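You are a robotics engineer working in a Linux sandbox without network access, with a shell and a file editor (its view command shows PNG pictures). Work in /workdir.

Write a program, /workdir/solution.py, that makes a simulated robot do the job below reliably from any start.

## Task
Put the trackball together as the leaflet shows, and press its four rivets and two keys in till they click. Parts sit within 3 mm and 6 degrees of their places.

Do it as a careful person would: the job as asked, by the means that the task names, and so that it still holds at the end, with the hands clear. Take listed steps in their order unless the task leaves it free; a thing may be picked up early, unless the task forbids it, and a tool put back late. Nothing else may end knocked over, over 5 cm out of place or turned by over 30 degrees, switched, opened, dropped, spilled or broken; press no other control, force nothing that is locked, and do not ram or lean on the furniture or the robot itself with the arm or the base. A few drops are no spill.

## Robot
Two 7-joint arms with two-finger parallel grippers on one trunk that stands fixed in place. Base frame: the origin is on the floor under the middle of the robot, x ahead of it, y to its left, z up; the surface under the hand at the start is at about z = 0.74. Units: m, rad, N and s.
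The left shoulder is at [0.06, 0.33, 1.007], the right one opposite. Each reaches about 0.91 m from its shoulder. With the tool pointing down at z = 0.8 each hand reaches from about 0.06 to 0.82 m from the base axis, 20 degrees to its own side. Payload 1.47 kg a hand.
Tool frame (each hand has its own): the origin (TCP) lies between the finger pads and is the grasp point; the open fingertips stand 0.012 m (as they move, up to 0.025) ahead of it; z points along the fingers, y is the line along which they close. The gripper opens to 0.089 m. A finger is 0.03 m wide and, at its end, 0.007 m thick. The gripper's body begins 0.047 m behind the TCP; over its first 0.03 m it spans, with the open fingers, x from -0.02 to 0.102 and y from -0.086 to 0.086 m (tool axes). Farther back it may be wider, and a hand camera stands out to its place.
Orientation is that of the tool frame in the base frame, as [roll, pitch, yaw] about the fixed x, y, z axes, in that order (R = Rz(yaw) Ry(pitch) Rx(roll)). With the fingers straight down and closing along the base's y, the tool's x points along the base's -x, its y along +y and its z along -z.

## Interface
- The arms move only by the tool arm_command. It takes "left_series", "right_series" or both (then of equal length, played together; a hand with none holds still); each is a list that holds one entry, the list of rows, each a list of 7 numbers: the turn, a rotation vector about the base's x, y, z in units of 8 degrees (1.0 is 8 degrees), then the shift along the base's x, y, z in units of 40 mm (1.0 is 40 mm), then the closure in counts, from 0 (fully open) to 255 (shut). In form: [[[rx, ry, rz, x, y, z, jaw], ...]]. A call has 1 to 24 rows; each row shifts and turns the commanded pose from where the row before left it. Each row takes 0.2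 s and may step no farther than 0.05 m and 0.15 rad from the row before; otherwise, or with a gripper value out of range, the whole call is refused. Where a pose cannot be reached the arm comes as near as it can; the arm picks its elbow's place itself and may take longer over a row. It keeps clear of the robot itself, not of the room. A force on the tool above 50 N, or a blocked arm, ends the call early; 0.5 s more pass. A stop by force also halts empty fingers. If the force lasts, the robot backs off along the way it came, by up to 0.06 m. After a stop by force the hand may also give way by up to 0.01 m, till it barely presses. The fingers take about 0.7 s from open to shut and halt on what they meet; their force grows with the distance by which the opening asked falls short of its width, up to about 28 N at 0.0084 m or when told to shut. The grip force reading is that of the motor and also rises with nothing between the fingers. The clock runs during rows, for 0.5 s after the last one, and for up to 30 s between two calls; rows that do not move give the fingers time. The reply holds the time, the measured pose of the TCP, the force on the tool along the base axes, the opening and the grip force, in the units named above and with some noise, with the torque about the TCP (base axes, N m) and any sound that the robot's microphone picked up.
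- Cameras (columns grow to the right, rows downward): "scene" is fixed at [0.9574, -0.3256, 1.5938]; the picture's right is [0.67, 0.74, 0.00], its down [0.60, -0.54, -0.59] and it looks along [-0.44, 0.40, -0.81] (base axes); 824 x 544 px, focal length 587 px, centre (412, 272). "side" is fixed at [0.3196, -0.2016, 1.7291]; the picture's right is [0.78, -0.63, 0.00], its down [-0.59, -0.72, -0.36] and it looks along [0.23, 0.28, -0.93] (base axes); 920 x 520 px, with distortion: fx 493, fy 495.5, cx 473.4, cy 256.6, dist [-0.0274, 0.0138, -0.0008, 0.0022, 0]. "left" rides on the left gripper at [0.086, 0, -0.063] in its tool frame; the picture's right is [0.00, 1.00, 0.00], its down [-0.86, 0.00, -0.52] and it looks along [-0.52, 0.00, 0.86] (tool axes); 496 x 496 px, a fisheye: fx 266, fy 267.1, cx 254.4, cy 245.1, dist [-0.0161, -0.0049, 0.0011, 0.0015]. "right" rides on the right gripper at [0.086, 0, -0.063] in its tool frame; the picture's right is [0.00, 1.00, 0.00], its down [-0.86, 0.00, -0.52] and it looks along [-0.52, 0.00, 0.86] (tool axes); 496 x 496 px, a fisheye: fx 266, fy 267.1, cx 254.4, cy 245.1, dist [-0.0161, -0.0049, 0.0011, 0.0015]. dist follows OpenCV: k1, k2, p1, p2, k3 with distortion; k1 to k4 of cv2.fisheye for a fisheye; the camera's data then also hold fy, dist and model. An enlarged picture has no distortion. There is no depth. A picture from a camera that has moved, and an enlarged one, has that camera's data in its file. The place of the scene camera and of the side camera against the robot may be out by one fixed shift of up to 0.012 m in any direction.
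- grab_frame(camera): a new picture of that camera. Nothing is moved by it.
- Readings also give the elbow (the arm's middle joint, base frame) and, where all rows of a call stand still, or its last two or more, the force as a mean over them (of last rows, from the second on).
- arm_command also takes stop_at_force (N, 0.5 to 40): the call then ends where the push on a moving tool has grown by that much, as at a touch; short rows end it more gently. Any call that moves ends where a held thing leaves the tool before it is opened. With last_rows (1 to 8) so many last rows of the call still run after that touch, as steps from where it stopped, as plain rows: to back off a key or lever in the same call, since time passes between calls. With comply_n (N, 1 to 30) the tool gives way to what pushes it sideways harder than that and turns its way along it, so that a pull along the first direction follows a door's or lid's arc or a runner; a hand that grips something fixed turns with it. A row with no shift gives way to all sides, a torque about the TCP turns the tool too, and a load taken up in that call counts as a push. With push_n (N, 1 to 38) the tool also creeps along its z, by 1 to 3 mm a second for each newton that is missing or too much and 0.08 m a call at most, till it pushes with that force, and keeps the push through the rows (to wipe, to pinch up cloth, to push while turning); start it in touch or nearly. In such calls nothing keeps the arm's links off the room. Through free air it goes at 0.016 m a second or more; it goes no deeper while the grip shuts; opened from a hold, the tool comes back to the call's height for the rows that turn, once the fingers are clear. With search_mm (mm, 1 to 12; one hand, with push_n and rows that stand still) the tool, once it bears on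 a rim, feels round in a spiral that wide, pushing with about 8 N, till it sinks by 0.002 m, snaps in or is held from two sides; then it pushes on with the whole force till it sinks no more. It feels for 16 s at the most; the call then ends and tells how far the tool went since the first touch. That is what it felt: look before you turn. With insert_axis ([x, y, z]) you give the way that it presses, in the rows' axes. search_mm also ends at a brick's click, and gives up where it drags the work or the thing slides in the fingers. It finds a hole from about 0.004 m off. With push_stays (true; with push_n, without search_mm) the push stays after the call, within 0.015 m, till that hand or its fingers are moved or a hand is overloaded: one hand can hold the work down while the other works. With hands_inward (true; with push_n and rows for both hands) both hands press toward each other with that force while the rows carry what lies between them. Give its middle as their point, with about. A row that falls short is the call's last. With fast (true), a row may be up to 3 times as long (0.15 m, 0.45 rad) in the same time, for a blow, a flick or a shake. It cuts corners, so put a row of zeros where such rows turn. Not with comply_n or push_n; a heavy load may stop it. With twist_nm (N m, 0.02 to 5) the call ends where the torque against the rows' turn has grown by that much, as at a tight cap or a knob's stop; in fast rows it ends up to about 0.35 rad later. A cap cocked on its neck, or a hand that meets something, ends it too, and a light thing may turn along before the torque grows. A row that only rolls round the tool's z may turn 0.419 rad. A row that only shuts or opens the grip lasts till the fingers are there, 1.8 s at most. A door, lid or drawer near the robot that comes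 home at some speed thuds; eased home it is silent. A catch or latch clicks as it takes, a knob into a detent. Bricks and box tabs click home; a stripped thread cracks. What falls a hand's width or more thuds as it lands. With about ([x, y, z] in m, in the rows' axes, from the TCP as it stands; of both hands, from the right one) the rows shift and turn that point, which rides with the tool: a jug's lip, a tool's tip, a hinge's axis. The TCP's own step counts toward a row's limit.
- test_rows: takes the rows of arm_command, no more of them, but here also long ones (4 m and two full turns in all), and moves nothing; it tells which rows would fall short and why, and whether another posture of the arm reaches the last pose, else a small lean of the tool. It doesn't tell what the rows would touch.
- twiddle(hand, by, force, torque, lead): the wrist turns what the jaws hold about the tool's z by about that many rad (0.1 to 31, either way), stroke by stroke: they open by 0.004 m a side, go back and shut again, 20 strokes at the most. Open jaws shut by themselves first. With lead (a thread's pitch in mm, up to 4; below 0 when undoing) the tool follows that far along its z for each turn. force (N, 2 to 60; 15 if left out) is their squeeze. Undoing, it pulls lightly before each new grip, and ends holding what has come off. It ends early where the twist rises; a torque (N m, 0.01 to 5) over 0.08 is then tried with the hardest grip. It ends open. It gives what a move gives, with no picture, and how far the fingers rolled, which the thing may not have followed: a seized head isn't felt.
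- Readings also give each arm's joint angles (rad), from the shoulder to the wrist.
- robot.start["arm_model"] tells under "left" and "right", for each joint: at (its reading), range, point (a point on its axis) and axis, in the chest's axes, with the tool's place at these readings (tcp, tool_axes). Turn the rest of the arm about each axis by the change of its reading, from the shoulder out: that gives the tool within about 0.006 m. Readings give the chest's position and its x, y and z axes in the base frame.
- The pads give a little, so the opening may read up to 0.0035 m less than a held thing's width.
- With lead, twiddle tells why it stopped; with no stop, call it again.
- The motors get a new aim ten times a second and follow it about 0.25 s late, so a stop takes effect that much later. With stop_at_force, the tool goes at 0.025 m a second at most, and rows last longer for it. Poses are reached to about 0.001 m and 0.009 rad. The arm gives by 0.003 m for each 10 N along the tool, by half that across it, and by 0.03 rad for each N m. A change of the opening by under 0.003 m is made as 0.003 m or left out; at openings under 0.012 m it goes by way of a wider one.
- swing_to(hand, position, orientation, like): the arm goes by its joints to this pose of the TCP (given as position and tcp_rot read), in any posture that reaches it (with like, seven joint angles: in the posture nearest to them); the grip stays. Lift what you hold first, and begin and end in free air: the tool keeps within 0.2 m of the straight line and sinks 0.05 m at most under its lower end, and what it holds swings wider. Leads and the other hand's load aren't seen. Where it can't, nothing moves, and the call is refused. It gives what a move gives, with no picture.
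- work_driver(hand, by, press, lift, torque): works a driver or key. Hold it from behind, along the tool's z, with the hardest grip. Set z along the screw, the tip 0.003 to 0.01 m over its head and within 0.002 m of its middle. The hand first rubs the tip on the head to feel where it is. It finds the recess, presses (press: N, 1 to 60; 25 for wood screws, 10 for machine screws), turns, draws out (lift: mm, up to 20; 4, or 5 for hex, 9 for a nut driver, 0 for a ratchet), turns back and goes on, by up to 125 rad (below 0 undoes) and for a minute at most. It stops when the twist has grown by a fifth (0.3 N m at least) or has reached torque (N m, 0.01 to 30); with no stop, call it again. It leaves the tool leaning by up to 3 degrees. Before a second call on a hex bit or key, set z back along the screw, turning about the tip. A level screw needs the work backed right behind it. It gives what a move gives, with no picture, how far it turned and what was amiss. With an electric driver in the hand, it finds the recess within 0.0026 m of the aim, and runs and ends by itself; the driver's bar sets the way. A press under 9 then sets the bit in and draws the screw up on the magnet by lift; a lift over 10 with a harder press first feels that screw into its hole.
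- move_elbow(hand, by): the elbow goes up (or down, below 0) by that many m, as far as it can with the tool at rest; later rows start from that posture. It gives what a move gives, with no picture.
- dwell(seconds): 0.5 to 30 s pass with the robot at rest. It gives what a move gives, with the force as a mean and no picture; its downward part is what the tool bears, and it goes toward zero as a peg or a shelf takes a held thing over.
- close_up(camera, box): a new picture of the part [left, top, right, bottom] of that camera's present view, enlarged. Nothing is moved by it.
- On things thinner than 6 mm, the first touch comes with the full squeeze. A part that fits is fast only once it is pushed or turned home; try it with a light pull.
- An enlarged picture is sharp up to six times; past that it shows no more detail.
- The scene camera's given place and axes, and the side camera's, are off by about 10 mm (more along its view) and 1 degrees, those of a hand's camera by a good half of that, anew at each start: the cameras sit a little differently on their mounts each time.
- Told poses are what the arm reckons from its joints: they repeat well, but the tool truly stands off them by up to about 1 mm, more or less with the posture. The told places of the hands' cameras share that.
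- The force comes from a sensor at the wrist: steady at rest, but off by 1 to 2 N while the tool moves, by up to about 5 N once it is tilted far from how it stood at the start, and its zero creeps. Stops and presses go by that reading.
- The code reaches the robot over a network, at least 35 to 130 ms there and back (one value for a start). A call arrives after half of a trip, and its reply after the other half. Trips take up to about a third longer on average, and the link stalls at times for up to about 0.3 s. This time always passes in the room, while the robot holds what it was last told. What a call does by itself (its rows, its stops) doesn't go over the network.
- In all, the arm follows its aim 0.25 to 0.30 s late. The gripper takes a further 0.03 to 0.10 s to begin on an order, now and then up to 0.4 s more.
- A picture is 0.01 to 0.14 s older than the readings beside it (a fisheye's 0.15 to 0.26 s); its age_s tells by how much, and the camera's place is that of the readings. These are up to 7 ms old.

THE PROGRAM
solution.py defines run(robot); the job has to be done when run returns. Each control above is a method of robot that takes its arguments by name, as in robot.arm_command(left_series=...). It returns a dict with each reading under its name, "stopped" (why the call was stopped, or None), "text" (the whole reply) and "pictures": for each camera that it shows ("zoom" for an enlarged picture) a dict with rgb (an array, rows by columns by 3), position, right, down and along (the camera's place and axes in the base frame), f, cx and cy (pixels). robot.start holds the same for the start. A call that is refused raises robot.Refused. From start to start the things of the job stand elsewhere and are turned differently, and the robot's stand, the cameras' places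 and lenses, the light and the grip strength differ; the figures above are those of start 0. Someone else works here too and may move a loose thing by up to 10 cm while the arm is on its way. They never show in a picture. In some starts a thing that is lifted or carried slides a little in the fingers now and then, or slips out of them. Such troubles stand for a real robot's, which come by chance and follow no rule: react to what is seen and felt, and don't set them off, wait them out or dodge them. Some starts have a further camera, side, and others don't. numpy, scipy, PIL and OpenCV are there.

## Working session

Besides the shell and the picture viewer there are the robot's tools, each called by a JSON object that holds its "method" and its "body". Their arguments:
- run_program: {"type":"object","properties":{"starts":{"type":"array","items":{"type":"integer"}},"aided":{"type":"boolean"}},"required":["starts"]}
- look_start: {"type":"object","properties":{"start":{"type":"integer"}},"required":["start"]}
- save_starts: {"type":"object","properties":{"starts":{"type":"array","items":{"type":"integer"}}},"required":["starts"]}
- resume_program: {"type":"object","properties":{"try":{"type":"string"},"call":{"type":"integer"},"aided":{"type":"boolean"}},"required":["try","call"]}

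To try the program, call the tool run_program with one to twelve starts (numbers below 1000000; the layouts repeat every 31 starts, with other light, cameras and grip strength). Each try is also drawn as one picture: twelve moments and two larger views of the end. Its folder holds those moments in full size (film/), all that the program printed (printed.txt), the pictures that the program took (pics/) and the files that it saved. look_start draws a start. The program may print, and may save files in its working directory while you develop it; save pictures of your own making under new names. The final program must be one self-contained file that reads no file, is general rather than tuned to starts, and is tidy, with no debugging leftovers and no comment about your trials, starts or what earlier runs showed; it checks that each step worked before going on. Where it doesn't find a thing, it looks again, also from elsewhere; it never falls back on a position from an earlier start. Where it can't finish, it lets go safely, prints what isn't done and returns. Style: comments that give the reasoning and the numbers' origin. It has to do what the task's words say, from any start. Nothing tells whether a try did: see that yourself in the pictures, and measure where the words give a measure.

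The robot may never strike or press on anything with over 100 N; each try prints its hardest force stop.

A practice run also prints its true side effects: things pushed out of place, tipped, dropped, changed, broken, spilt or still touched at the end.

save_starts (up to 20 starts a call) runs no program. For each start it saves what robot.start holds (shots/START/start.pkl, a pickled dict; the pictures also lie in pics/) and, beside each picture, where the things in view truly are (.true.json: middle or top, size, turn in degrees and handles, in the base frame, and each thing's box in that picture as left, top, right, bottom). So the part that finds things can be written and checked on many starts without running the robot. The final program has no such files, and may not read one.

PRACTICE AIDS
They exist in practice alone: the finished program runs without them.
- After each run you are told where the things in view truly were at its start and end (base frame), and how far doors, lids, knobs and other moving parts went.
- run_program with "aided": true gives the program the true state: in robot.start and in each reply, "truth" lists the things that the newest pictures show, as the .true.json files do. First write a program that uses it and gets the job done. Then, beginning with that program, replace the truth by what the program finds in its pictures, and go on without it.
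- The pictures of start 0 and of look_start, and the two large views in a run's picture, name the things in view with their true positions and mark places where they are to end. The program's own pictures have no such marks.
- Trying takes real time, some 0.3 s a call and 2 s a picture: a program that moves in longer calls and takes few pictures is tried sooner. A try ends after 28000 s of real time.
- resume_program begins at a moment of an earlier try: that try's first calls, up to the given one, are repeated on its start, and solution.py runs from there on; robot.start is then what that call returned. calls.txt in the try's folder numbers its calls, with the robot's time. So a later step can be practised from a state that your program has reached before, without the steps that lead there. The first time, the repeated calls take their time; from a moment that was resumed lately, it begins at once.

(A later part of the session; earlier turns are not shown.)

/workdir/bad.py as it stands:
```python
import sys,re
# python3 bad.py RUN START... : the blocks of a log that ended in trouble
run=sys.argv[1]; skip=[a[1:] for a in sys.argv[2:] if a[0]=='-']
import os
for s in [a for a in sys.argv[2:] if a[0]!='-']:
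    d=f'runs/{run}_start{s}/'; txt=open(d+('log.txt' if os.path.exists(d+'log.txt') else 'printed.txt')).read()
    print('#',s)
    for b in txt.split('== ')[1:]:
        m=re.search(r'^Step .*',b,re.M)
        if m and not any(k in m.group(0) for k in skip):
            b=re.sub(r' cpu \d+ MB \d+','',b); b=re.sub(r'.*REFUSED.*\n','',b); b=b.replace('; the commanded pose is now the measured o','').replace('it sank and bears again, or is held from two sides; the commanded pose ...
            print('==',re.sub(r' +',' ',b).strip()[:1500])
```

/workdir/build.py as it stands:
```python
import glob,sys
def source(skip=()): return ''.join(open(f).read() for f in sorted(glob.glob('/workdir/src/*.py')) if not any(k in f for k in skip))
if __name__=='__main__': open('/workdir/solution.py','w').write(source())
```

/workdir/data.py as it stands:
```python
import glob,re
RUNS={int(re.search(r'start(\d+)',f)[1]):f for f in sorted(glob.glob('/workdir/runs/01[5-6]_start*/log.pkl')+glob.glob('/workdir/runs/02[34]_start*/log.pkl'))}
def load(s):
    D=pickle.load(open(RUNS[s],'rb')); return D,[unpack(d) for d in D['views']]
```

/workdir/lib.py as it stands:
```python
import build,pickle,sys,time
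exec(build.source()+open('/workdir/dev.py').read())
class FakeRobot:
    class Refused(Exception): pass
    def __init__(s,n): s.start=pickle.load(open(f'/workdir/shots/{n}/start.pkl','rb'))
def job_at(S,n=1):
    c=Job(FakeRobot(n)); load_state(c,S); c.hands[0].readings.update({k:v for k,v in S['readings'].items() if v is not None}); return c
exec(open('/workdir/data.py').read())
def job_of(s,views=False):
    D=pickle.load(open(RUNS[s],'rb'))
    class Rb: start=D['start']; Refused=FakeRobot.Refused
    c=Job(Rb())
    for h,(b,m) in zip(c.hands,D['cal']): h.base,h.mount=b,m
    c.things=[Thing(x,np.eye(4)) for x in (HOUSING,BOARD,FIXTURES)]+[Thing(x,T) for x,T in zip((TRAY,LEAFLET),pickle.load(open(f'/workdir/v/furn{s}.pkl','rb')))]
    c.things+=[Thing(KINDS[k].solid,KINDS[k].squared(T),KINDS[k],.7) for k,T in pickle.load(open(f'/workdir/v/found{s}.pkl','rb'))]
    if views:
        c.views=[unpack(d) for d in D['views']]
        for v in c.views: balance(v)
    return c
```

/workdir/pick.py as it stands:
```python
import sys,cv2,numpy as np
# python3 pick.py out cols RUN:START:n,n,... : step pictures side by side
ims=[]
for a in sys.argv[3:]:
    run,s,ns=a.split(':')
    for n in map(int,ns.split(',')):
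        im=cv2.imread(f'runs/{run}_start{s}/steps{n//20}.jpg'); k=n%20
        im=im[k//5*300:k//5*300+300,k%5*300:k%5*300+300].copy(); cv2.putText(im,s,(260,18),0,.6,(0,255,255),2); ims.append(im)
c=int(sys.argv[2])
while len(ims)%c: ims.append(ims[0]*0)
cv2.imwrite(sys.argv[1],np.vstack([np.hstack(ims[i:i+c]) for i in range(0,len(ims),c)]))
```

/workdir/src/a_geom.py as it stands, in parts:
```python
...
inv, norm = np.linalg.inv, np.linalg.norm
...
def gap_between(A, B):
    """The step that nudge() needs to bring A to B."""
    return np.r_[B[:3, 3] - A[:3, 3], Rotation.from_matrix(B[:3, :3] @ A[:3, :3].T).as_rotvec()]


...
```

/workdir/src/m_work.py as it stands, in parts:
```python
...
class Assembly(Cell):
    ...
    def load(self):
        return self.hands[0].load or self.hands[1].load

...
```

View /workdir/v/a.jpg

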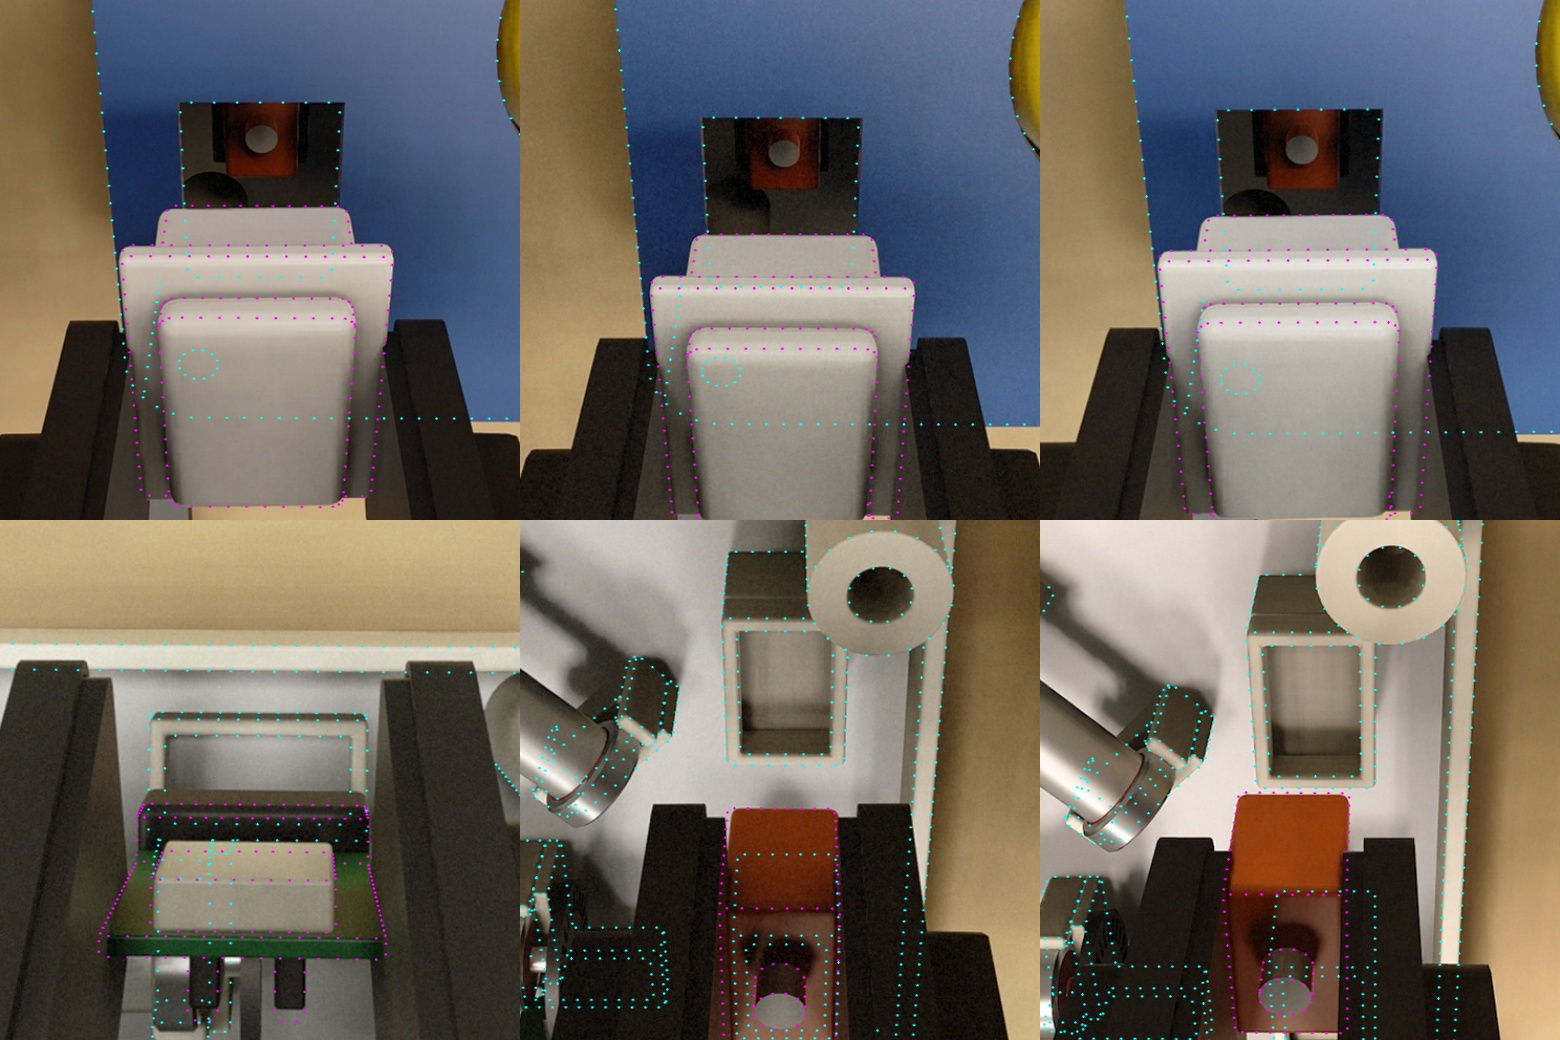

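```bash
cd /workdir && python3 - <<'EOF'
from lib import *
G=pickle.load(open('v/grips026.pkl','rb'))
for r in G:
    if r['tag']!='grip': continue
    i=0 if r['side']=='left' else 1; k,grip,w=r['state']['loads'][i]
    d=gap_between(inv(r['pre']),inv(grip))*[1,1,1,57,57,57]
    if norm(d[[0,2]])>3 or abs(d[4])>6: print(f"{r['s']}.{r['n']}",r['state']['things'][k][0][:3],d[[0,2,4]].round(1),end='; ')
EOF
python3 pick.py v/a.jpg 4 026:40:19,20 026:38:6,7,21,22 026:32:15,32
```

```text
31.16 sen [ 0.3 -0.1  9.1]; 33.36 riv [-0.8 -0.8 10.2]; 35.1 enc [-1.5  3.2  0.2]; 35.24 swi [ -1.5  -2.5 -19.4]; 35.35 bal [6.7 1.6 0. ]; 37.52 cov [-3.   1.8 -3.5]; 38.1 enc [ 0.4  3.4 -0. ]; 38.7 idl [-4.9 -6.7  0. ]; 38.22 swi [-8.5 -6.5  8.9]; 38.40 riv [ 0.2 -0.5 13. ]; 38.43 riv [-2.4 -5.1 11. ]; 38.55 riv [-0.4  1.9 11.6]; 38.60 riv [-0.8  2.3  9.6]; 38.65 riv [-0.6  1.2  9.1]; 38.70 riv [0.3 0.9 8.3]; 38.75 riv [0.4 1.  9.3]; 39.28 bal [11.9  0.1 -0. ]; 39.31 cov [2.9 1.9 3.4]; 40.20 swi [-5.9 -6.3  1.6]; 40.21 swi [ 4.5  8.9 -3.4]; 40.54 cov [-4.   3.1 -4.7]; 40.68 cov [2.4 1.9 2.8]; 40.69 cov [3.2 2.2 3.7]; 40.73 cov [-3.7  2.9 -4.1]; 40.75 cov [-3.1  2.3 -3.4]; 40.82 cov [-3.   0.7 -3.1]; 40.88 cov [3.1 0.9 3.2]; 41.56 riv [ 1.   1.7 19.4]; 41.63 riv [-0.7 -0.7  9.3]; 41.68 riv [-0.9 -1.7 -8.5]; 41.75 riv [ -1.6  -3.8 -13.6]; 41.81 riv [ -0.1  -1.7 -10.2]; 
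```

View /workdir/v/a.jpg

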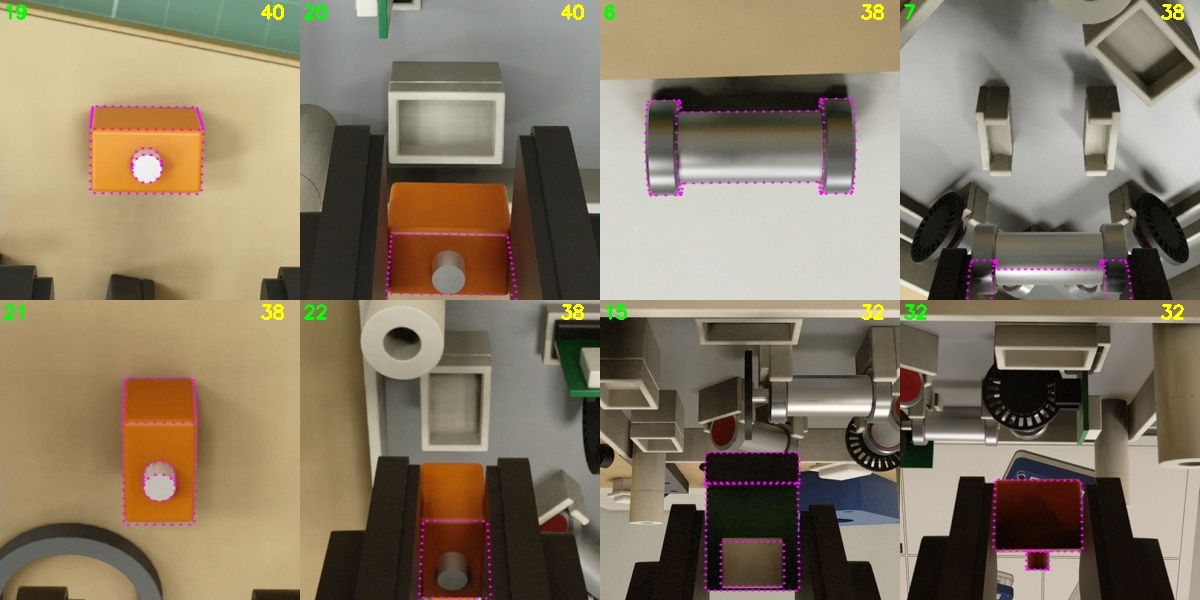

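```bash
cd /workdir && python3 bad.py 026 39 40 41 42 -refused -cover "-did not click" | cut -c1-230 | grep -v "^ held" | head -150
```

```text
# 39
== 1 encoder t 142 call 107
 took encoder [128.1,52.4,5.0] left 26.0 gap 25.6 lean 8 cost 5.8 match 0.82 of 0.78 off [-0.1,0.0,-0.2] pic 3 
 [124] 4.0 FORCE tip [-2.2,24.6,24.6] gap 25.6
 feel True off [0.6,-0.3,1.3] part at [8.4,24.2,25.2] lean 32
 audit 0:0.86/0.5,0.0,0 1:0.86/0.5,2.1,7 pic 5
Step 2,put in the encoder: not in its place: encoder.
 stock 4 gone ['encoder'] new enc[5,24,26]0.73/7
# 40
== 6 switch t 454 call 279
 took switch [105.1,258.0,10.5] left 20 gap 19.9 lean 16 cost 3.7 match 0.83 of 0.72 off [-0.3,-0.2,-0.3] pic 19 
 [303] 4.0 FORCE tip [-64.4,30.6,42.2] gap 19.9
 feel True off [-0.7,0.9,1.5] part at [-51.7,30.5,33.4] lean 17
 audit 0:0.81/0.4,-0.1,0 1:0.81/0.5,0.1,0 2:0.80/0.5,-0.3,0 3:0.77/0.7,-0.4,1 4:0.75/0.7,-0.3,1 5:0.77/0.8,-0.2,0 6:0.52/2.1,-4.0,5 pic 22
Step 7,put in the switch: not in its place: switch.
 stock 4 gone ['switch'] new swi[-53,31,32]0.73/179
== 9 rivet t 874 call 506
 took rivet [-46.0,-345.3,-4.5] right 14.0 gap 13.7 lean 41 cost 4.1 match 0.88 of 0.75 off [0.4,0.6,-0.1] pic 35 
 [525] 4.0 FORCE tip [-65.0,-69.6,71.1] gap 13.7
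 [526] search tip [-67.5,-65.1,64.7] gap 14.0
 feel False off [-9.3,8.9,15.2] part at [-68.6,-54.9,75.5] lean 29
 [532] 4.0 FORCE tip [-69.0,-65.6,65.2] gap 14.0
 [533] search tip [-68.5,-64.9,61.8] gap 14.0
 feel True off [0.5,2.2,1.4] part at [-62.3,-60.6,61.7] lean 27
 audit 8:0.84/0.5,0.3,2 9:0.28/6.2,-0.9,4 pic 38
Step 10,put in the rivet: not in its place: rivet.
 stock 4 gone [] new 
 stock 8 gone ['rivet','rivet'] new riv[-127,-292,7]0.78/89 riv[-119,-238,7]0.77/89
== 9 rivet t 1046 call 628
 took rivet [-57.8,-63.1,52.4] left 14.0 gap 18.5 lean 4 cost 4.0 match 0.22 of 0.28 off [-0.2,0.4,-0.0] pic 39 the rivet is not where it was
Step 10,put in the rivet: the rivet is not where it was.
 stock 4 gone [] new riv[-59,-66,62]0.78/65
# 41
== 5 switch t 445 call 298
 took switch [-202.5,117.1,0.8] left 12 gap 12.2 lean 43 cost 3.6 match 0.88 of 0.7 off [0.1,0.2,-0.2] pic 17 
 feel True off [-0.7,0.5,1.2] part at [-51.9,-29.5,35.4] lean 46
 audit 0:0.79/0.3,-0.2,2 1:0.79/0.1,0.0,1 2:0.79/0.4,-0.4,1 3:0.75/0.3,-0.2,1 4:0.76/0.5,-0.4,2 5:0.74/1.4,6.0,2 pic 19
Step 6,put in the switch: not in its place: switch.
 stock 4 gone [] new
== 9 rivet t 758 call 492
 took rivet [-82.3,-361.2,-4.4] right 14.0 gap 34.6 lean 62 cost 5.4 match 0.0 of 0.82 off [0.0,0.0,0.0] pic 33 the right arm was stopped: stopped (right hand): the force on the tool passed its limit at 50 N (the readings are from
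Step 10,put in the rivet: the right arm was stopped: stopped (right hand): the force on the tool passed its limit at 50 N (the readings are from after the stop)ne.
 stock 4 gone ['rivet','rivet','rivet'] new riv[-131,-336,-4]0.74/73 riv[-83,-361,-5]0.72/71 riv[-6,-326,0]0.72/110
== 10 rivet t 1049 call 664
 took rivet [-131.5,-333.1,-3.4] right 14.0 gap 0.0 lean 59 cost 10.0 match 0.89 of 0.75 off [-0.2,0.4,-0.1] pic 41 the rivet is not rightly in the fingers
Step 11,put in the rivet: the rivet is not rightly in the fingers.
 stock 4 gone [] new riv[-87,-356,-3]0.75/88
== 10 rivet t 1088 call 687
 took rivet [-86.7,-356.1,-3.0] right 14.0 gap 18.9 lean 58 cost 8.7 match 0.76 of 0.75 off [-0.2,-0.4,-0.1] pic 42 the right arm was stopped: stopped (right hand): the arm was blockedne
Step 11,put in the rivet: the right arm was stopped: stopped (right hand): the arm was blockedne.
 stock 4 gone [] new
== 10 rivet t 1113 call 701
 took rivet [-86.7,-356.1,-3.0] right 14.0 gap 18.9 lean 58 cost 9.4 match 0.8 of 0.75 off [-0.4,-0.5,-0.0] pic 43 the right arm was stopped: stopped (right hand): the arm was blocked (hand on something outside)ne
Step 11,put in the rivet: the right arm was stopped: stopped (right hand): the arm was blocked (hand on something outside)ne.
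 stock 4 gone [] new
== 10 rivet t 1141 call 715
 [718] the arm was blockedne tip [-108.8,-387.0,150.7] gap 18.9
 took rivet [-86.7,-356.1,-3.0] right 14.0 gap 18.9 lean 58 cost 10.0 match 0.8 of 0.75 off [-0.4,0.1,-0.2] pic 44 the hand was stopped on its way down
Step 11,put in the rivet: the hand was stopped on its way down.
 stock 4 gone [] new
== 10 rivet t 1171 call 732
 took rivet [-86.7,-356.1,-3.0] right 14.0 gap 18.9 lean 58 cost 10.8 match 0.72 of 0.75 off [-0.1,-0.3,-0.2] pic 45 the right arm was stopped: stopped (right hand): the arm was blocked (hand on something outside)ne
Step 11,put in the rivet: the right arm was stopped: stopped (right hand): the arm was blocked (hand on something outside)ne.
 stock 4 gone [] new
== 10 rivet t 1202 call 747
 [750] the arm was blockedne tip [-109.1,-387.5,149.9] gap 18.9
 took rivet [-86.7,-356.1,-3.0] right 14.0 gap 18.9 lean 58 cost 11.4 match 0.78 of 0.75 off [-0.4,-0.2,-0.1] pic 46 the hand was stopped on its way down
Step 11,put in the rivet: the hand was stopped on its way down.
Step 11,put in the rivet: the right arm was stopped: stopped (right hand): the arm was blockedne.
 stock 4 gone [] new
== 11 rivet 1 t 1569 call 1001
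 audit 8:0.89/0.6,0.5,0 9:0.85/0.4,0.4,1 10:0.77/0.2,0.7,1 11:0.75/0.4,1.5,1 12:0.54/1.4,0.8,13 pic 58
Step 12,press the rivet: not in its place: rivet.
 stock 4 gone [] new
== 12 rivet t 1605 call 1024
 took rivet [61.8,63.8,54.0] right 14.0 gap 15.4 lean 33 cost 5.1 match 0.5 of 0.54 off [0.9,-0.5,0.0] pic 59 
 [1039] HEARD thud tip [-191.3,-75.5,319.6]
Step 13,put in the rivet: the right arm was stopped: stopped (right hand): the held thing left the toolne.
 stock 4 gone [] new 
 stock 8 gone [] new riv[-158,82,12]0.80/179
== 11 rivet 2 t 1868 call 1199
 audit 8:0.90/0.8,0.4,0 9:0.85/0.7,0.5,1 10:0.82/0.8,1.1,7 11:0.73/0.5,1.3,0 12:0.58/1.5,0.6,13 pic 66
Step 12,press the rivet: not in its place: rivet.
 stock 4 gone [] new
== 12 rivet 3 t 2222 call 1497
 audit 8:0.89/1.0,0.3,0 9:0.85/0.3,0.1,1 10:0.77/1.7,0.9,8 11:0.76/0.5,0.0,1 12:0.50/1.4,0.9,12 pic 73
Step 13,press the rivet: not in its place: rivet.
 stock 4 gone [] new 
 stock 8 gone [] new
== 12 rivet 6 t 2464 call 1684
 audit 8:0.90/0.5,0.4,0 9:0.86/0.2,0.0,1 10:0.85/0.5,0.7,2 11:0.75/0.4,-0.0,1 12:0.55/0.7,-0.0,13 pic 79
Step 13,press the rivet: not in its place: rivet.
 stock 4 gone [] new
== 12 rivet 8 t 2620 call 1776
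 audit 8:0.91/0.6,0.4,0 9:0.85/0.1,0.1,1 10:0.85/0.4,0.7,2 11:0.73/0.6,-0.0,0 12:0.15/1.3,-3.4,22 pic 84
Step 13,press the rivet: not in its place: rivet.
 stock 4 gone [] new 
 stock 8 gone [] new
== 12 rivet t 2710 call 1871
Step 13,put in the rivet: the rivet cannot be gripped where it seems to lie.
 stock 4 gone [] new riv[21,101,6]0.80/72
# 42
== 2 idler t 186 call 141
 [151] the held thing left the tool tip [-8.9,272.9,136.3] gap 0.0
 took idler [-7.6,272.9,8.1] left 34.2 gap 0.0 lean 0 cost 2.0 match 0.77 of 0.71 off [0.7,0.1,0.2] pic 6 the idler is not rightly in the fingers
Step 3,put in the idler: the idler is not rightly in the fingers.
 stock 4 gone [] new idl[-7,266,8]0.73/0
 stock 8 gone [] new
== 7 ball t 573 call 391
 took ball [-60.1,192.1,28.5] left 57.0 gap 56.8 lean 0 cost 3.3 match 0.91 of 0.8 off [0.8,0.0,0.6] pic 22 
 feel True off [0.2,-0.3,0.1] part at [8.3,-4.0,43.0] lean 15
 audit 0:0.78/0.5,-0.1,1 1:0.70/0.5,0.1,1 2:0.77/0.5,0.1,1 3:0.76/0.2,-0.4,2 4:0.76/0.9,-0.3,1 5:0.77/0.5,0.2,3 6:0.79/0.3,0.3,5 7:0.92/0.1,-0.4,0 pic 24
Step 8,put in the ball: not in its place: switch.
 stock 4 gone ['switch','rivet'] new swi[-51,30,30]0.60/1 riv[-127,-88,7]0.68/89
 stock 8 gone [] new
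== 11 rivet t 1451 call 964
 took rivet [-146.3,-15.8,6.9] right 14.0 gap 0.0 lean 50 cost 9.6 match 0.52 of 0.71 off [0.2,0.2,0.0] pic 44 the rivet is not rightly in the fingers
Step 12,put in the rivet: the rivet is not rightly in the fingers.
 stock 4 gone [] new riv[-97,-13,7]0.64/90
== 11 rivet t 1563 call 1025
 took rivet [-97.1,-12.8,7.4] right 22.5 gap 23.1 lean 0 cost 5.6 match 0.89 of 0.64 off [0.3,-0.4,-0.2] pic 46 
 [1037] HEARD thud tip [-140.7,-24.7,151.5]
 laid down [-146.7,-15.5,6.9] lean 0 the right arm was stopped: stopped (right hand): the held thing left the toolne
Step 12,put in the rivet: the right arm was stopped: stopped (right hand): the held thing left the toolne.
 [1038] HEARD thud tip [-140.6,-24.5,151.0]
 stock 4 gone [] new 
 stock 8 gone [] new
== 11 rivet t 1800 call 1225
Step 12,put in the rivet: the rivet cannot be gripped where it seems to lie.
 stock 4 gone [] new 
 stock 8 gone [] new
== 11 rivet t 2415 call 1721
 took rivet [65.2,284.2,8.5] right 14.0 gap 18.8 lean 67 cost 13.8 match 0.33 of 0.45 off [-0.7,-0.7,-0.4] pic 52 the rivet is not where it was
Step 12,put in the rivet: the rivet is not where it was.
 stock 4 gone [] new 
 stock 8 gone [] new
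```

```bash
cd /workdir && wc -l src/*.py && cat src/a_geom.py src/b_solid.py src/c_kit.py
```

```text
   116 src/a_geom.py
   143 src/b_solid.py
   121 src/c_kit.py
    65 src/d_arm.py
   204 src/e_sight.py
   162 src/f_hand.py
   228 src/g_find.py
   317 src/h_plan.py
   164 src/k_cell.py
   149 src/m_work.py
   199 src/n_job.py
    20 src/p_run.py
  1888 total
import contextlib
import copy
import functools
import itertools

import cv2
import numpy as np
from scipy.ndimage import map_coordinates
from scipy.optimize import least_squares
from scipy.spatial.transform import Rotation

# ----------------------------------------------------------------------------------------------
# Poses and solids. Lengths are millimetres and angles degrees, except at the robot's interface.
# ----------------------------------------------------------------------------------------------

X, Y, Z = np.eye(3)
inv, norm = np.linalg.inv, np.linalg.norm


def pose(p=(0, 0, 0), R=np.eye(3)):
    T = np.eye(4)
    T[:3, :3], T[:3, 3] = R, p
    return T


def shift(x=0.0, y=0.0, z=0.0):
    return pose((x, y, z))


def turn(axis, degrees):
    return pose(R=cv2.Rodrigues(np.radians(degrees) * np.asarray(axis, float))[0])


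def apply(T, points):
    """Points (..., 3) carried by one pose, or by a stack of poses (the stack's axis comes first)."""
    return points @ np.swapaxes(T[..., :3, :3], -1, -2) + (T[:3, 3] if T.ndim == 2 else T[..., None, :3, 3])


def nudge(T, step):
    """T shifted by step[:3] and turned about its own origin by step[3:] (rad), in the outer axes."""
    return pose(T[:3, 3] + step[:3], cv2.Rodrigues(np.array(step[3:], float))[0] @ T[:3, :3])


def gap_between(A, B):
    """The step that nudge() needs to bring A to B."""
    return np.r_[B[:3, 3] - A[:3, 3], Rotation.from_matrix(B[:3, :3] @ A[:3, :3].T).as_rotvec()]


def unit(v):
    return v / np.maximum(norm(v, axis=-1, keepdims=True), 1e-9)


def angle(a, b):
    return np.degrees(np.arccos(np.clip((unit(a) * unit(b)).sum(-1), -1, 1)))


def spread(count):
    """Directions spread evenly over the sphere."""
    z = 1 - (2 * np.arange(count) + 1) / count
    around = np.arange(count) * np.pi * (3 - np.sqrt(5))
    return np.c_[np.sqrt(1 - z * z) * np.cos(around), np.sqrt(1 - z * z) * np.sin(around), z]


class Prism:
    """A box whose upright edges are rounded by r; with r at half its width it is a cylinder.
    `edges` names the edges worth looking for: t(op), b(ottom), s(ides). A hole is cut out of the
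    prism before it; it is open at its top, and only that rim is looked for."""

    def __init__(self, T, half, r, colour, edges, hole=False):
        self.T, self.half, self.r = T, np.array(half, float), r
        self.colour, self.edges, self.hole = colour, edges, hole
        self.round = r >= max(half[:2]) - 1e-6

    def moved(self, T):
        return Prism(T @ self.T, self.half, self.r, self.colour, self.edges, self.hole)

    def rim(self, step):
        """Points round the cross-section, and the outward normals there."""
        points, normals = [], []
        core = self.half[:2] - self.r
        for k in range(4):
            n, t = turn(Z, 90 * k)[:2, :2].T
            length = abs(t @ core)
            count = max(int(round(2 * length / step)), 2) if length > 0.5 else 0
            for s in (np.arange(count) + 0.5) / max(count, 1) * 2 - 1:
                points.append(n * (abs(n @ core) + self.r) + t * length * s)
                normals.append(n)
            count = max(int(round(1.57 * self.r / step)), 3) if self.r > 0 else 0
            for a in (np.arange(count) + 0.5) / max(count, 1) * np.pi / 2:
                normals.append(n * np.cos(a) + t * np.sin(a))
                points.append((n + t) * core + self.r * normals[-1])
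        return np.pad(points, ((0, 0), (0, 1))), np.pad(normals, ((0, 0), (0, 1)))

    def corners(self):
        """Points whose convex hull is the cross-section."""
        around = np.arange(0.5, 4 if self.r == 0 else 24) * np.pi / (2 if self.r == 0 else 12)
        out = np.c_[np.cos(around), np.sin(around), 0 * around]
        return np.sign(out) * (self.half - self.r) + self.r * out

    def distance(self, points):
        local = (points - self.T[:3, 3]) @ self.T[:3, :3]
        q = np.abs(local) - self.half
        a, b = q[..., 0] + self.r, q[..., 1] + self.r
        flat = np.hypot(np.maximum(a, 0), np.maximum(b, 0)) + np.minimum(np.maximum(a, b), 0) - self.r
        up = -local[..., 2] - self.half[2] if self.hole else q[..., 2]
        return np.hypot(np.maximum(flat, 0), np.maximum(up, 0)) + np.minimum(np.maximum(flat, up), 0)


def box(x, y, z, colour=None, edges="tbs", r=0.0, hole=False, at=np.eye(4)):
    """A prism over the ranges x, y, z; a single number stands for the range from minus to plus it."""
    low, high = np.array([(-v, v) if np.isscalar(v) else sorted(v) for v in (x, y, z)], float).T
    return Prism(at @ pose((low + high) / 2), (high - low) / 2, r, colour, "t" if hole and edges else edges, hole)


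def rod(r, z, colour=None, edges="tbs", hole=False, at=np.eye(4)):
    return box(r, r, z, colour, edges, r, hole, at)


class Solid:
    """Prisms that make up one thing, with sample points on its edges (every `step` mm) and faces."""

    def __init__(self, prisms, step=2.0):
        self.prisms, self.step = prisms, step
        self.bodies = []
        for prism in prisms:
            if prism.hole:
                self.bodies[-1][1].append(prism)
            else:
                self.bodies.append((prism, []))
        self.frames = np.array([b.T for b, _ in self.bodies])
        self.halves = np.array([b.half for b, _ in self.bodies])
        self.rounds = np.array([b.round for b, _ in self.bodies])
        self.colours = np.array([COLOURS.index(b.colour) for b, _ in self.bodies])
        self.hulls = [apply(b.T, np.vstack([b.corners() + up * b.half[2] for up in (Z, -Z)])) for b, _ in self.bodies]
        self.hull = np.vstack(self.hulls)
        self.radius = norm(self.hull, axis=1).max()
        self.sample_edges()
        self.sample_faces()

    def distance(self, points):
        result = np.full(points.shape[:-1], np.inf)
        for body, holes in self.bodies:
            d = body.distance(points)
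            for hole in holes:
                d = np.maximum(d, -hole.distance(points))
            result = np.minimum(result, d)
        return result

    def sample_edges(self):
        """Each edge point has the normals of the two faces that meet there, and its body's number."""
        rows, self.barrels = [np.zeros((0, 10))], []
        for k, (body, holes) in enumerate(self.bodies):
            for prism in [body] + holes:
                rim, out = prism.rim(self.step)
                count = max(int(round(2 * prism.half[2] / self.step)), 1)
                heights = ((np.arange(count) + 0.5) / count * 2 - 1)[:, None] * prism.half[2] * Z
                found = [(rim + up * prism.half[2], -out if prism.hole else out, up)
                         for name, up in (("t", Z), ("b", -Z)) if name in prism.edges]
                if "s" in prism.edges and prism.r == 0:
                    found += [(heights + prism.half * (a, b, 0), a * X, b * Y) for a in (-1, 1) for b in (-1, 1)]
                elif "s" in prism.edges:
                    self.barrels.append((k, heights))
                for p, n1, n2 in found:
                    R, zero = prism.T[:3, :3].T, np.zeros_like(p)
                    rows.append(np.c_[apply(prism.T, p), (zero + n1) @ R, (zero + n2) @ R, zero[:, 0] + k])
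        self.edge = np.vstack(rows)

    def sample_faces(self):
        rows = []
        for k, (body, _) in enumerate(self.bodies):
            cells = [((np.arange(n) + 0.5) / n * 2 - 1) * h
                     for h, n in zip(body.half, np.maximum(np.round(1.4 * body.half / self.step), 1))]
            rim, out = body.rim(1.4 * self.step)
            flat = np.array([(a, b, 0) for a in cells[0] for b in cells[1]])
            found = [(rim + h * Z, out) for h in cells[2]]
            found += [(flat + up * body.half[2], 0 * flat + up) for up in (Z, -Z)]
            for p, n in found:
                rows.append(np.c_[apply(body.T, p), n @ body.T[:3, :3].T, np.full(len(p), k)])
        rows = np.vstack(rows)
        keep = (self.distance(rows[:, :3] + 0.3 * rows[:, 3:6]) > 0.1) & (self.distance(rows[:, :3]) < 0.05)
        self.face = rows[keep]

    def blocks(self, eye, points, own=None, grow=0.0):
        """Whether the lines of sight from the eye to the points pass through a body other than their own."""
        R = self.frames[:, :3, :3]
        start = np.einsum("ki,kij->kj", eye - self.frames[:, :3, 3], R)[:, None]
        ray = (points - eye) @ R + 1e-9
        half = self.halves[:, None] + grow
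        a, b = (-half - start) / ray, (half - start) / ray
        enter, leave = np.minimum(a, b).max(2), np.maximum(a, b).min(2)
        if self.rounds.any():
            s, d, r = start[self.rounds, :, :2], ray[self.rounds, :, :2], half[self.rounds, :, 0]
            dd, sd = (d * d).sum(2), (s * d).sum(2)
            root = np.sqrt(np.maximum(sd * sd - dd * ((s * s).sum(2) - r * r), 0))
            enter[self.rounds] = np.maximum(enter[self.rounds], (-sd - root) / dd)
            leave[self.rounds] = np.minimum(leave[self.rounds], (-sd + root) / dd)
        hit = (enter < leave) & (leave > 0) & (enter < 1 - 0.05 / norm(points - eye, axis=1))
        if own is not None:
            hit[own, np.arange(len(points))] = False
        return hit.any(0)

    def outline(self, eye):
        """The edge points seen from the eye, and the directions across the edges there."""
        p, n1, n2, own = self.edge[:, :3], self.edge[:, 3:6], self.edge[:, 6:9], self.edge[:, 9]
        sight = unit(eye - p)
        c1, c2 = (n1 * sight).sum(1), (n2 * sight).sum(1)
        across = unit(np.cross(np.cross(n1, n2), sight))
        across *= np.sign((across * (n1 + n2)).sum(1) + 1e-9)[:, None]
        # A face seen edge-on would give two edges in one place; its far edge is left out.
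        rows = [np.c_[p, across, own][np.maximum(c1, c2) > 0.06]]
        for k, heights in self.barrels:
            body = self.bodies[k][0]
            local = (eye - body.T[:3, 3]) @ body.T[:3, :3]
            far = np.hypot(local[0], local[1])
            if far > 1.5 * body.r:
                for a in np.arctan2(local[1], local[0]) + np.array([-1, 1]) * np.arccos(body.r / far):
                    n = np.array([np.cos(a), np.sin(a), 0])
                    p = heights + np.sign(n) * (body.half - body.r) + n * body.r
                    rows.append(np.c_[apply(body.T, p), np.tile(np.r_[body.T[:3, :3] @ n, k], (len(p), 1))])
        rows = np.vstack(rows)
        seen = ~self.blocks(eye, rows[:, :3], rows[:, 6].astype(int), -0.02)
        return rows[seen, :3], rows[seen, 3:6]

    def surface(self, eye):
        """The face points seen from the eye, with their colours and the share of the view that each takes."""
        p, n, own = self.face[:, :3], self.face[:, 3:6], self.face[:, 6].astype(int)
        facing = (n * unit(eye - p)).sum(1)
        p, own, facing = p[facing > 0.15], own[facing > 0.15], facing[facing > 0.15]
        seen = ~self.blocks(eye, p, own, -0.02)
        return p[seen], self.colours[own[seen]], facing[seen]


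class Sphere:
    """A ball, with the same means as a Solid."""

    def __init__(self, radius, colour):
        self.radius, self.colours = radius, np.array([COLOURS.index(colour)])
        self.T, self.half, self.bodies = np.eye(4), np.full(3, radius), [(self, [])]
        self.face = np.c_[radius * spread(400), spread(400)]
        self.hull = self.face[:, :3]
        self.hulls = [self.hull]

    def distance(self, points):
        return norm(points, axis=-1) - self.radius

    def blocks(self, eye, points):
        ray = points - eye
        nearest = eye + ray * np.clip(-(ray @ eye) / (ray * ray).sum(1), 0, 1)[:, None]
        return norm(nearest, axis=1) < self.radius

    def outline(self, eye):
        first = unit(np.cross(eye, [0.36, 0.48, 0.8]))
        around, rise = np.linspace(0, 2 * np.pi, 90, endpoint=False)[:, None], self.radius / norm(eye)
        out = (first * np.cos(around) + np.cross(unit(eye), first) * np.sin(around)) * np.sqrt(1 - rise ** 2) + rise * unit(eye)
        return self.radius * out, out

    def surface(self, eye):
        facing = self.face[:, 3:] @ unit(eye)
        return self.face[facing > 0.3, :3], np.repeat(self.colours, (facing > 0.3).sum()), facing[facing > 0.3]


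# ----------------------------------------------------------------------------------------------
# The kit and the gripper. All sizes come from fitting these shapes to enlarged pictures from several
# sides. The kit's frame has its origin on the board under the middle of the housing, z up, with
# the switch sockets toward -x.
# ----------------------------------------------------------------------------------------------

COLOURS = [None, "black", "white", "steel", "orange", "green", "yellow", "blue", "grey", "red"]
BOARD_RGB = np.array([181.0, 160.0, 128.0])       # the board's colour when white is white
TABLE_Z = -10.0                                   # the board is 10 mm thick
ALONG_X = turn(Y, 90)                             # lays a rod along x
POSTS = [shift(61 * a, 63 * b) for a in (-1, 1) for b in (-1, 1)]
SWITCH_SOCKETS = [shift(-51, 30 * b) for b in (-1, 1)]
SENSOR_SOCKETS = [shift(55, -27) @ turn(Z, 90), shift(-15, 43) @ turn(Z, 180)]     # +y faces the wheel
ENCODER_CRADLES = [shift(37, -4) @ turn(Z, -90), shift(8, 25) @ turn(Z, 180)]      # +x faces the sensor
IDLER_CRADLE = shift(-12.5, -24.5) @ turn(Z, -45)
BALL_XY, BALL_R = shift(8, -4), 28.5
FLOOR_Z, WALL_Z, COVER_HEIGHT = 7.6, 24.0, 33.0
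COVER_Z = WALL_Z + COVER_HEIGHT


def cradle(at, base, colour):
    """Two seats for a roller's bearings, each a pedestal between two cheeks and an end wall."""
    prisms = []
    for a in (-1, 1):
        prisms += [box((17.5 * a, 20 * a), 10.7, (base, base + 12.5), colour, at=at),
                   box((11 * a, 17.5 * a), 8.5, (base, base + 8.4), colour, "t", at=at)]
        prisms += [box((11 * a, 17.5 * a), (8.5 * b, 10.7 * b), (base, base + 15.3), colour, at=at) for b in (-1, 1)]
    return prisms


def housing_shell():
    prisms = []
    for a in (-1, 1):
        prisms += [box((70 * a, 73 * a), 63, (0, WALL_Z), "white", "t"),
                   box(61, (72 * a, 75 * a), (0, WALL_Z), "white", "t")]
    for at in POSTS:
        prisms += [rod(7.5, (FLOOR_Z, 54.25), "white", "ts", at=at), rod(3.3, (40, 54.25), hole=True, at=at)]
    return prisms


def housing_inside():
    prisms = [box(70, 72, (0, FLOOR_Z), "grey", "")]
    for at in SWITCH_SOCKETS:
        prisms += [box(8.5, 12.5, (FLOOR_Z, 26), "white", at=at), box(6.5, 10.5, (20, 26), hole=True, at=at)]
    for at in SENSOR_SOCKETS:
        prisms += [box(13.5, 7.5, (FLOOR_Z, 13), "white", at=at), box(11.5, 5.5, (FLOOR_Z, 13), hole=True, at=at)]
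    for at in ENCODER_CRADLES + [IDLER_CRADLE]:
        prisms += cradle(at, FLOOR_Z, "white")
    return prisms


def roller():
    """A steel barrel with a bearing at each end; the bearings have red seals."""
    prisms = [rod(6, 12, "steel", "s", at=ALONG_X)]
    for a in (-1, 1):
        prisms += [rod(8, (12 * a, 17 * a), "steel", at=ALONG_X),
                   rod(6.4, (16.8 * a, 17.1 * a), "red", "t" if a > 0 else "b", at=ALONG_X)]
    return prisms


HOUSING = Solid(housing_shell() + housing_inside(), 2.5)
IDLER = Solid(roller(), 1.5)
ENCODER = Solid(roller() + [rod(1.5, (17, 22), "steel", "s", at=ALONG_X), rod(13, (22, 24), "black", at=ALONG_X)], 1.5)
SENSOR = Solid([box(11, 5, (-16, -9), "black"), box(11, 0.8, (-9, 16), "green"),
                box(7.2, (-4.8, -0.8), (4.5, 14.5), "white")]
               + [box((2.4 * a, 4.9 * a), (0.8, 9), (-2, 6), "black") for a in (-1, 1)], 1.5)
SWITCH = Solid([box(10, 6, (-10, 6), "orange"), rod(2.6, (6, 10), "white")], 1.5)
KEY = Solid([box(14.5, 10.5, (-10, 3), "white"), box(18, 14, (3, 5), "white"),
             box(14, 10, (6.8, 10), "white", r=1.5)], 2.0)
RIVET = Solid([rod(7, (3.5, 11), "black"), rod(2.95, (-8.5, 3.5), "black", "s"),
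               rod(1.5, (-11.5, -8.5), "black", "b")], 1.0)
COVER = Solid([box(73, 75, (0, COVER_HEIGHT), "blue", r=12), rod(27.5, (0, COVER_HEIGHT), hole=True, at=BALL_XY),
               box(70, 72, (3 - COVER_HEIGHT, 0), edges="", r=9, hole=True, at=turn(X, 180))]
              + [box(11.1, 15.1, (0, COVER_HEIGHT), hole=True, at=at) for at in SWITCH_SOCKETS]
              + [rod(3.2, (0, COVER_HEIGHT), hole=True, at=at) for at in POSTS], 3.0)

BALL = Sphere(BALL_R, "yellow")

# The leaflet's steps, in its order: each part's pose when it is in its place. A sensor's foot all but
# touches the wheel, so it goes a quarter of a millimetre toward the far side of its socket.
STEPS = ([("encoder", at @ shift(z=24)) for at in ENCODER_CRADLES] + [("idler", IDLER_CRADLE @ shift(z=24))]
         + [("sensor", at @ shift(0, -0.25, FLOOR_Z + 16)) for at in SENSOR_SOCKETS]
         + [("switch", at @ turn(Z, 90) @ shift(z=30)) for at in SWITCH_SOCKETS]
         + [("ball", BALL_XY @ shift(z=42.7)), ("cover", shift(z=WALL_Z))]
         + [("rivet", at @ shift(z=COVER_Z - 3.5)) for at in POSTS]
         + [("key", at @ turn(Z, 90) @ shift(z=COVER_Z - 3)) for at in SWITCH_SOCKETS])

# The housing is fixed on a board, which also bears spare cradles, a ring and a rack for rivets.
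BOARD = Solid([box((-175, 125), 320, (TABLE_Z, 0), edges="")], 40)
FIXTURES = Solid([prism for y in (126, 198, 270) for prism in cradle(shift(65, y) @ turn(Z, 90), 0, "grey")]
                 + [rod(18, (0, 5), "grey", at=shift(-55, 135)), rod(14, (0, 5), hole=True, at=shift(-55, 135)),
                    box((-91, -69), (-287, -123), (0, 9.3), "grey")]
                 + [rod(3.3, (0, 9.3), hole=True, at=shift(-80, -139 - 44 * k)) for k in range(4)], 2.0)
# Beside the board stand a tray and the leaflet, an A3 sheet that leans back by 30 degrees.
TRAY = Solid([box(90, 90, (0, 44), "grey", "ts", r=13)], 5)
LEAFLET = Solid([box((0, 3), 210, (0, 297), "white", "bs", at=turn(Y, 30))], 8)

PAD_HALF, PAD_LENGTH, PAD_CORNER = 15.5, 38.0, 4.0


def tip_of(gap):
    """How far the fingertips stand ahead of the TCP: they swing on 55 mm links, from 12 mm when
    open to 25 mm at an opening of 17.9 mm."""
    return np.sqrt(55.0 ** 2 - (gap / 2 - 8.93) ** 2) - 30.04


def fingers(gap):
    """The last 9 mm of a finger are the pad alone, 7 mm thick; behind that it is 13 mm."""
    tip, prisms = tip_of(gap), []
    for b in (-1, 1):
        upright = shift(0, b * (gap / 2 + 3.5), tip - PAD_LENGTH / 2) @ turn(X, -90)
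        prisms += [box(PAD_HALF, PAD_LENGTH / 2, 3.5, "black", r=PAD_CORNER, at=upright),
                   box(10, (b * (gap / 2 + 7), b * (gap / 2 + 13)), (tip - PAD_LENGTH, tip - 9), "black", "")]
    return prisms


@functools.cache
def finger_solid(gap):
    return Solid(fingers(gap), 3.0)
```

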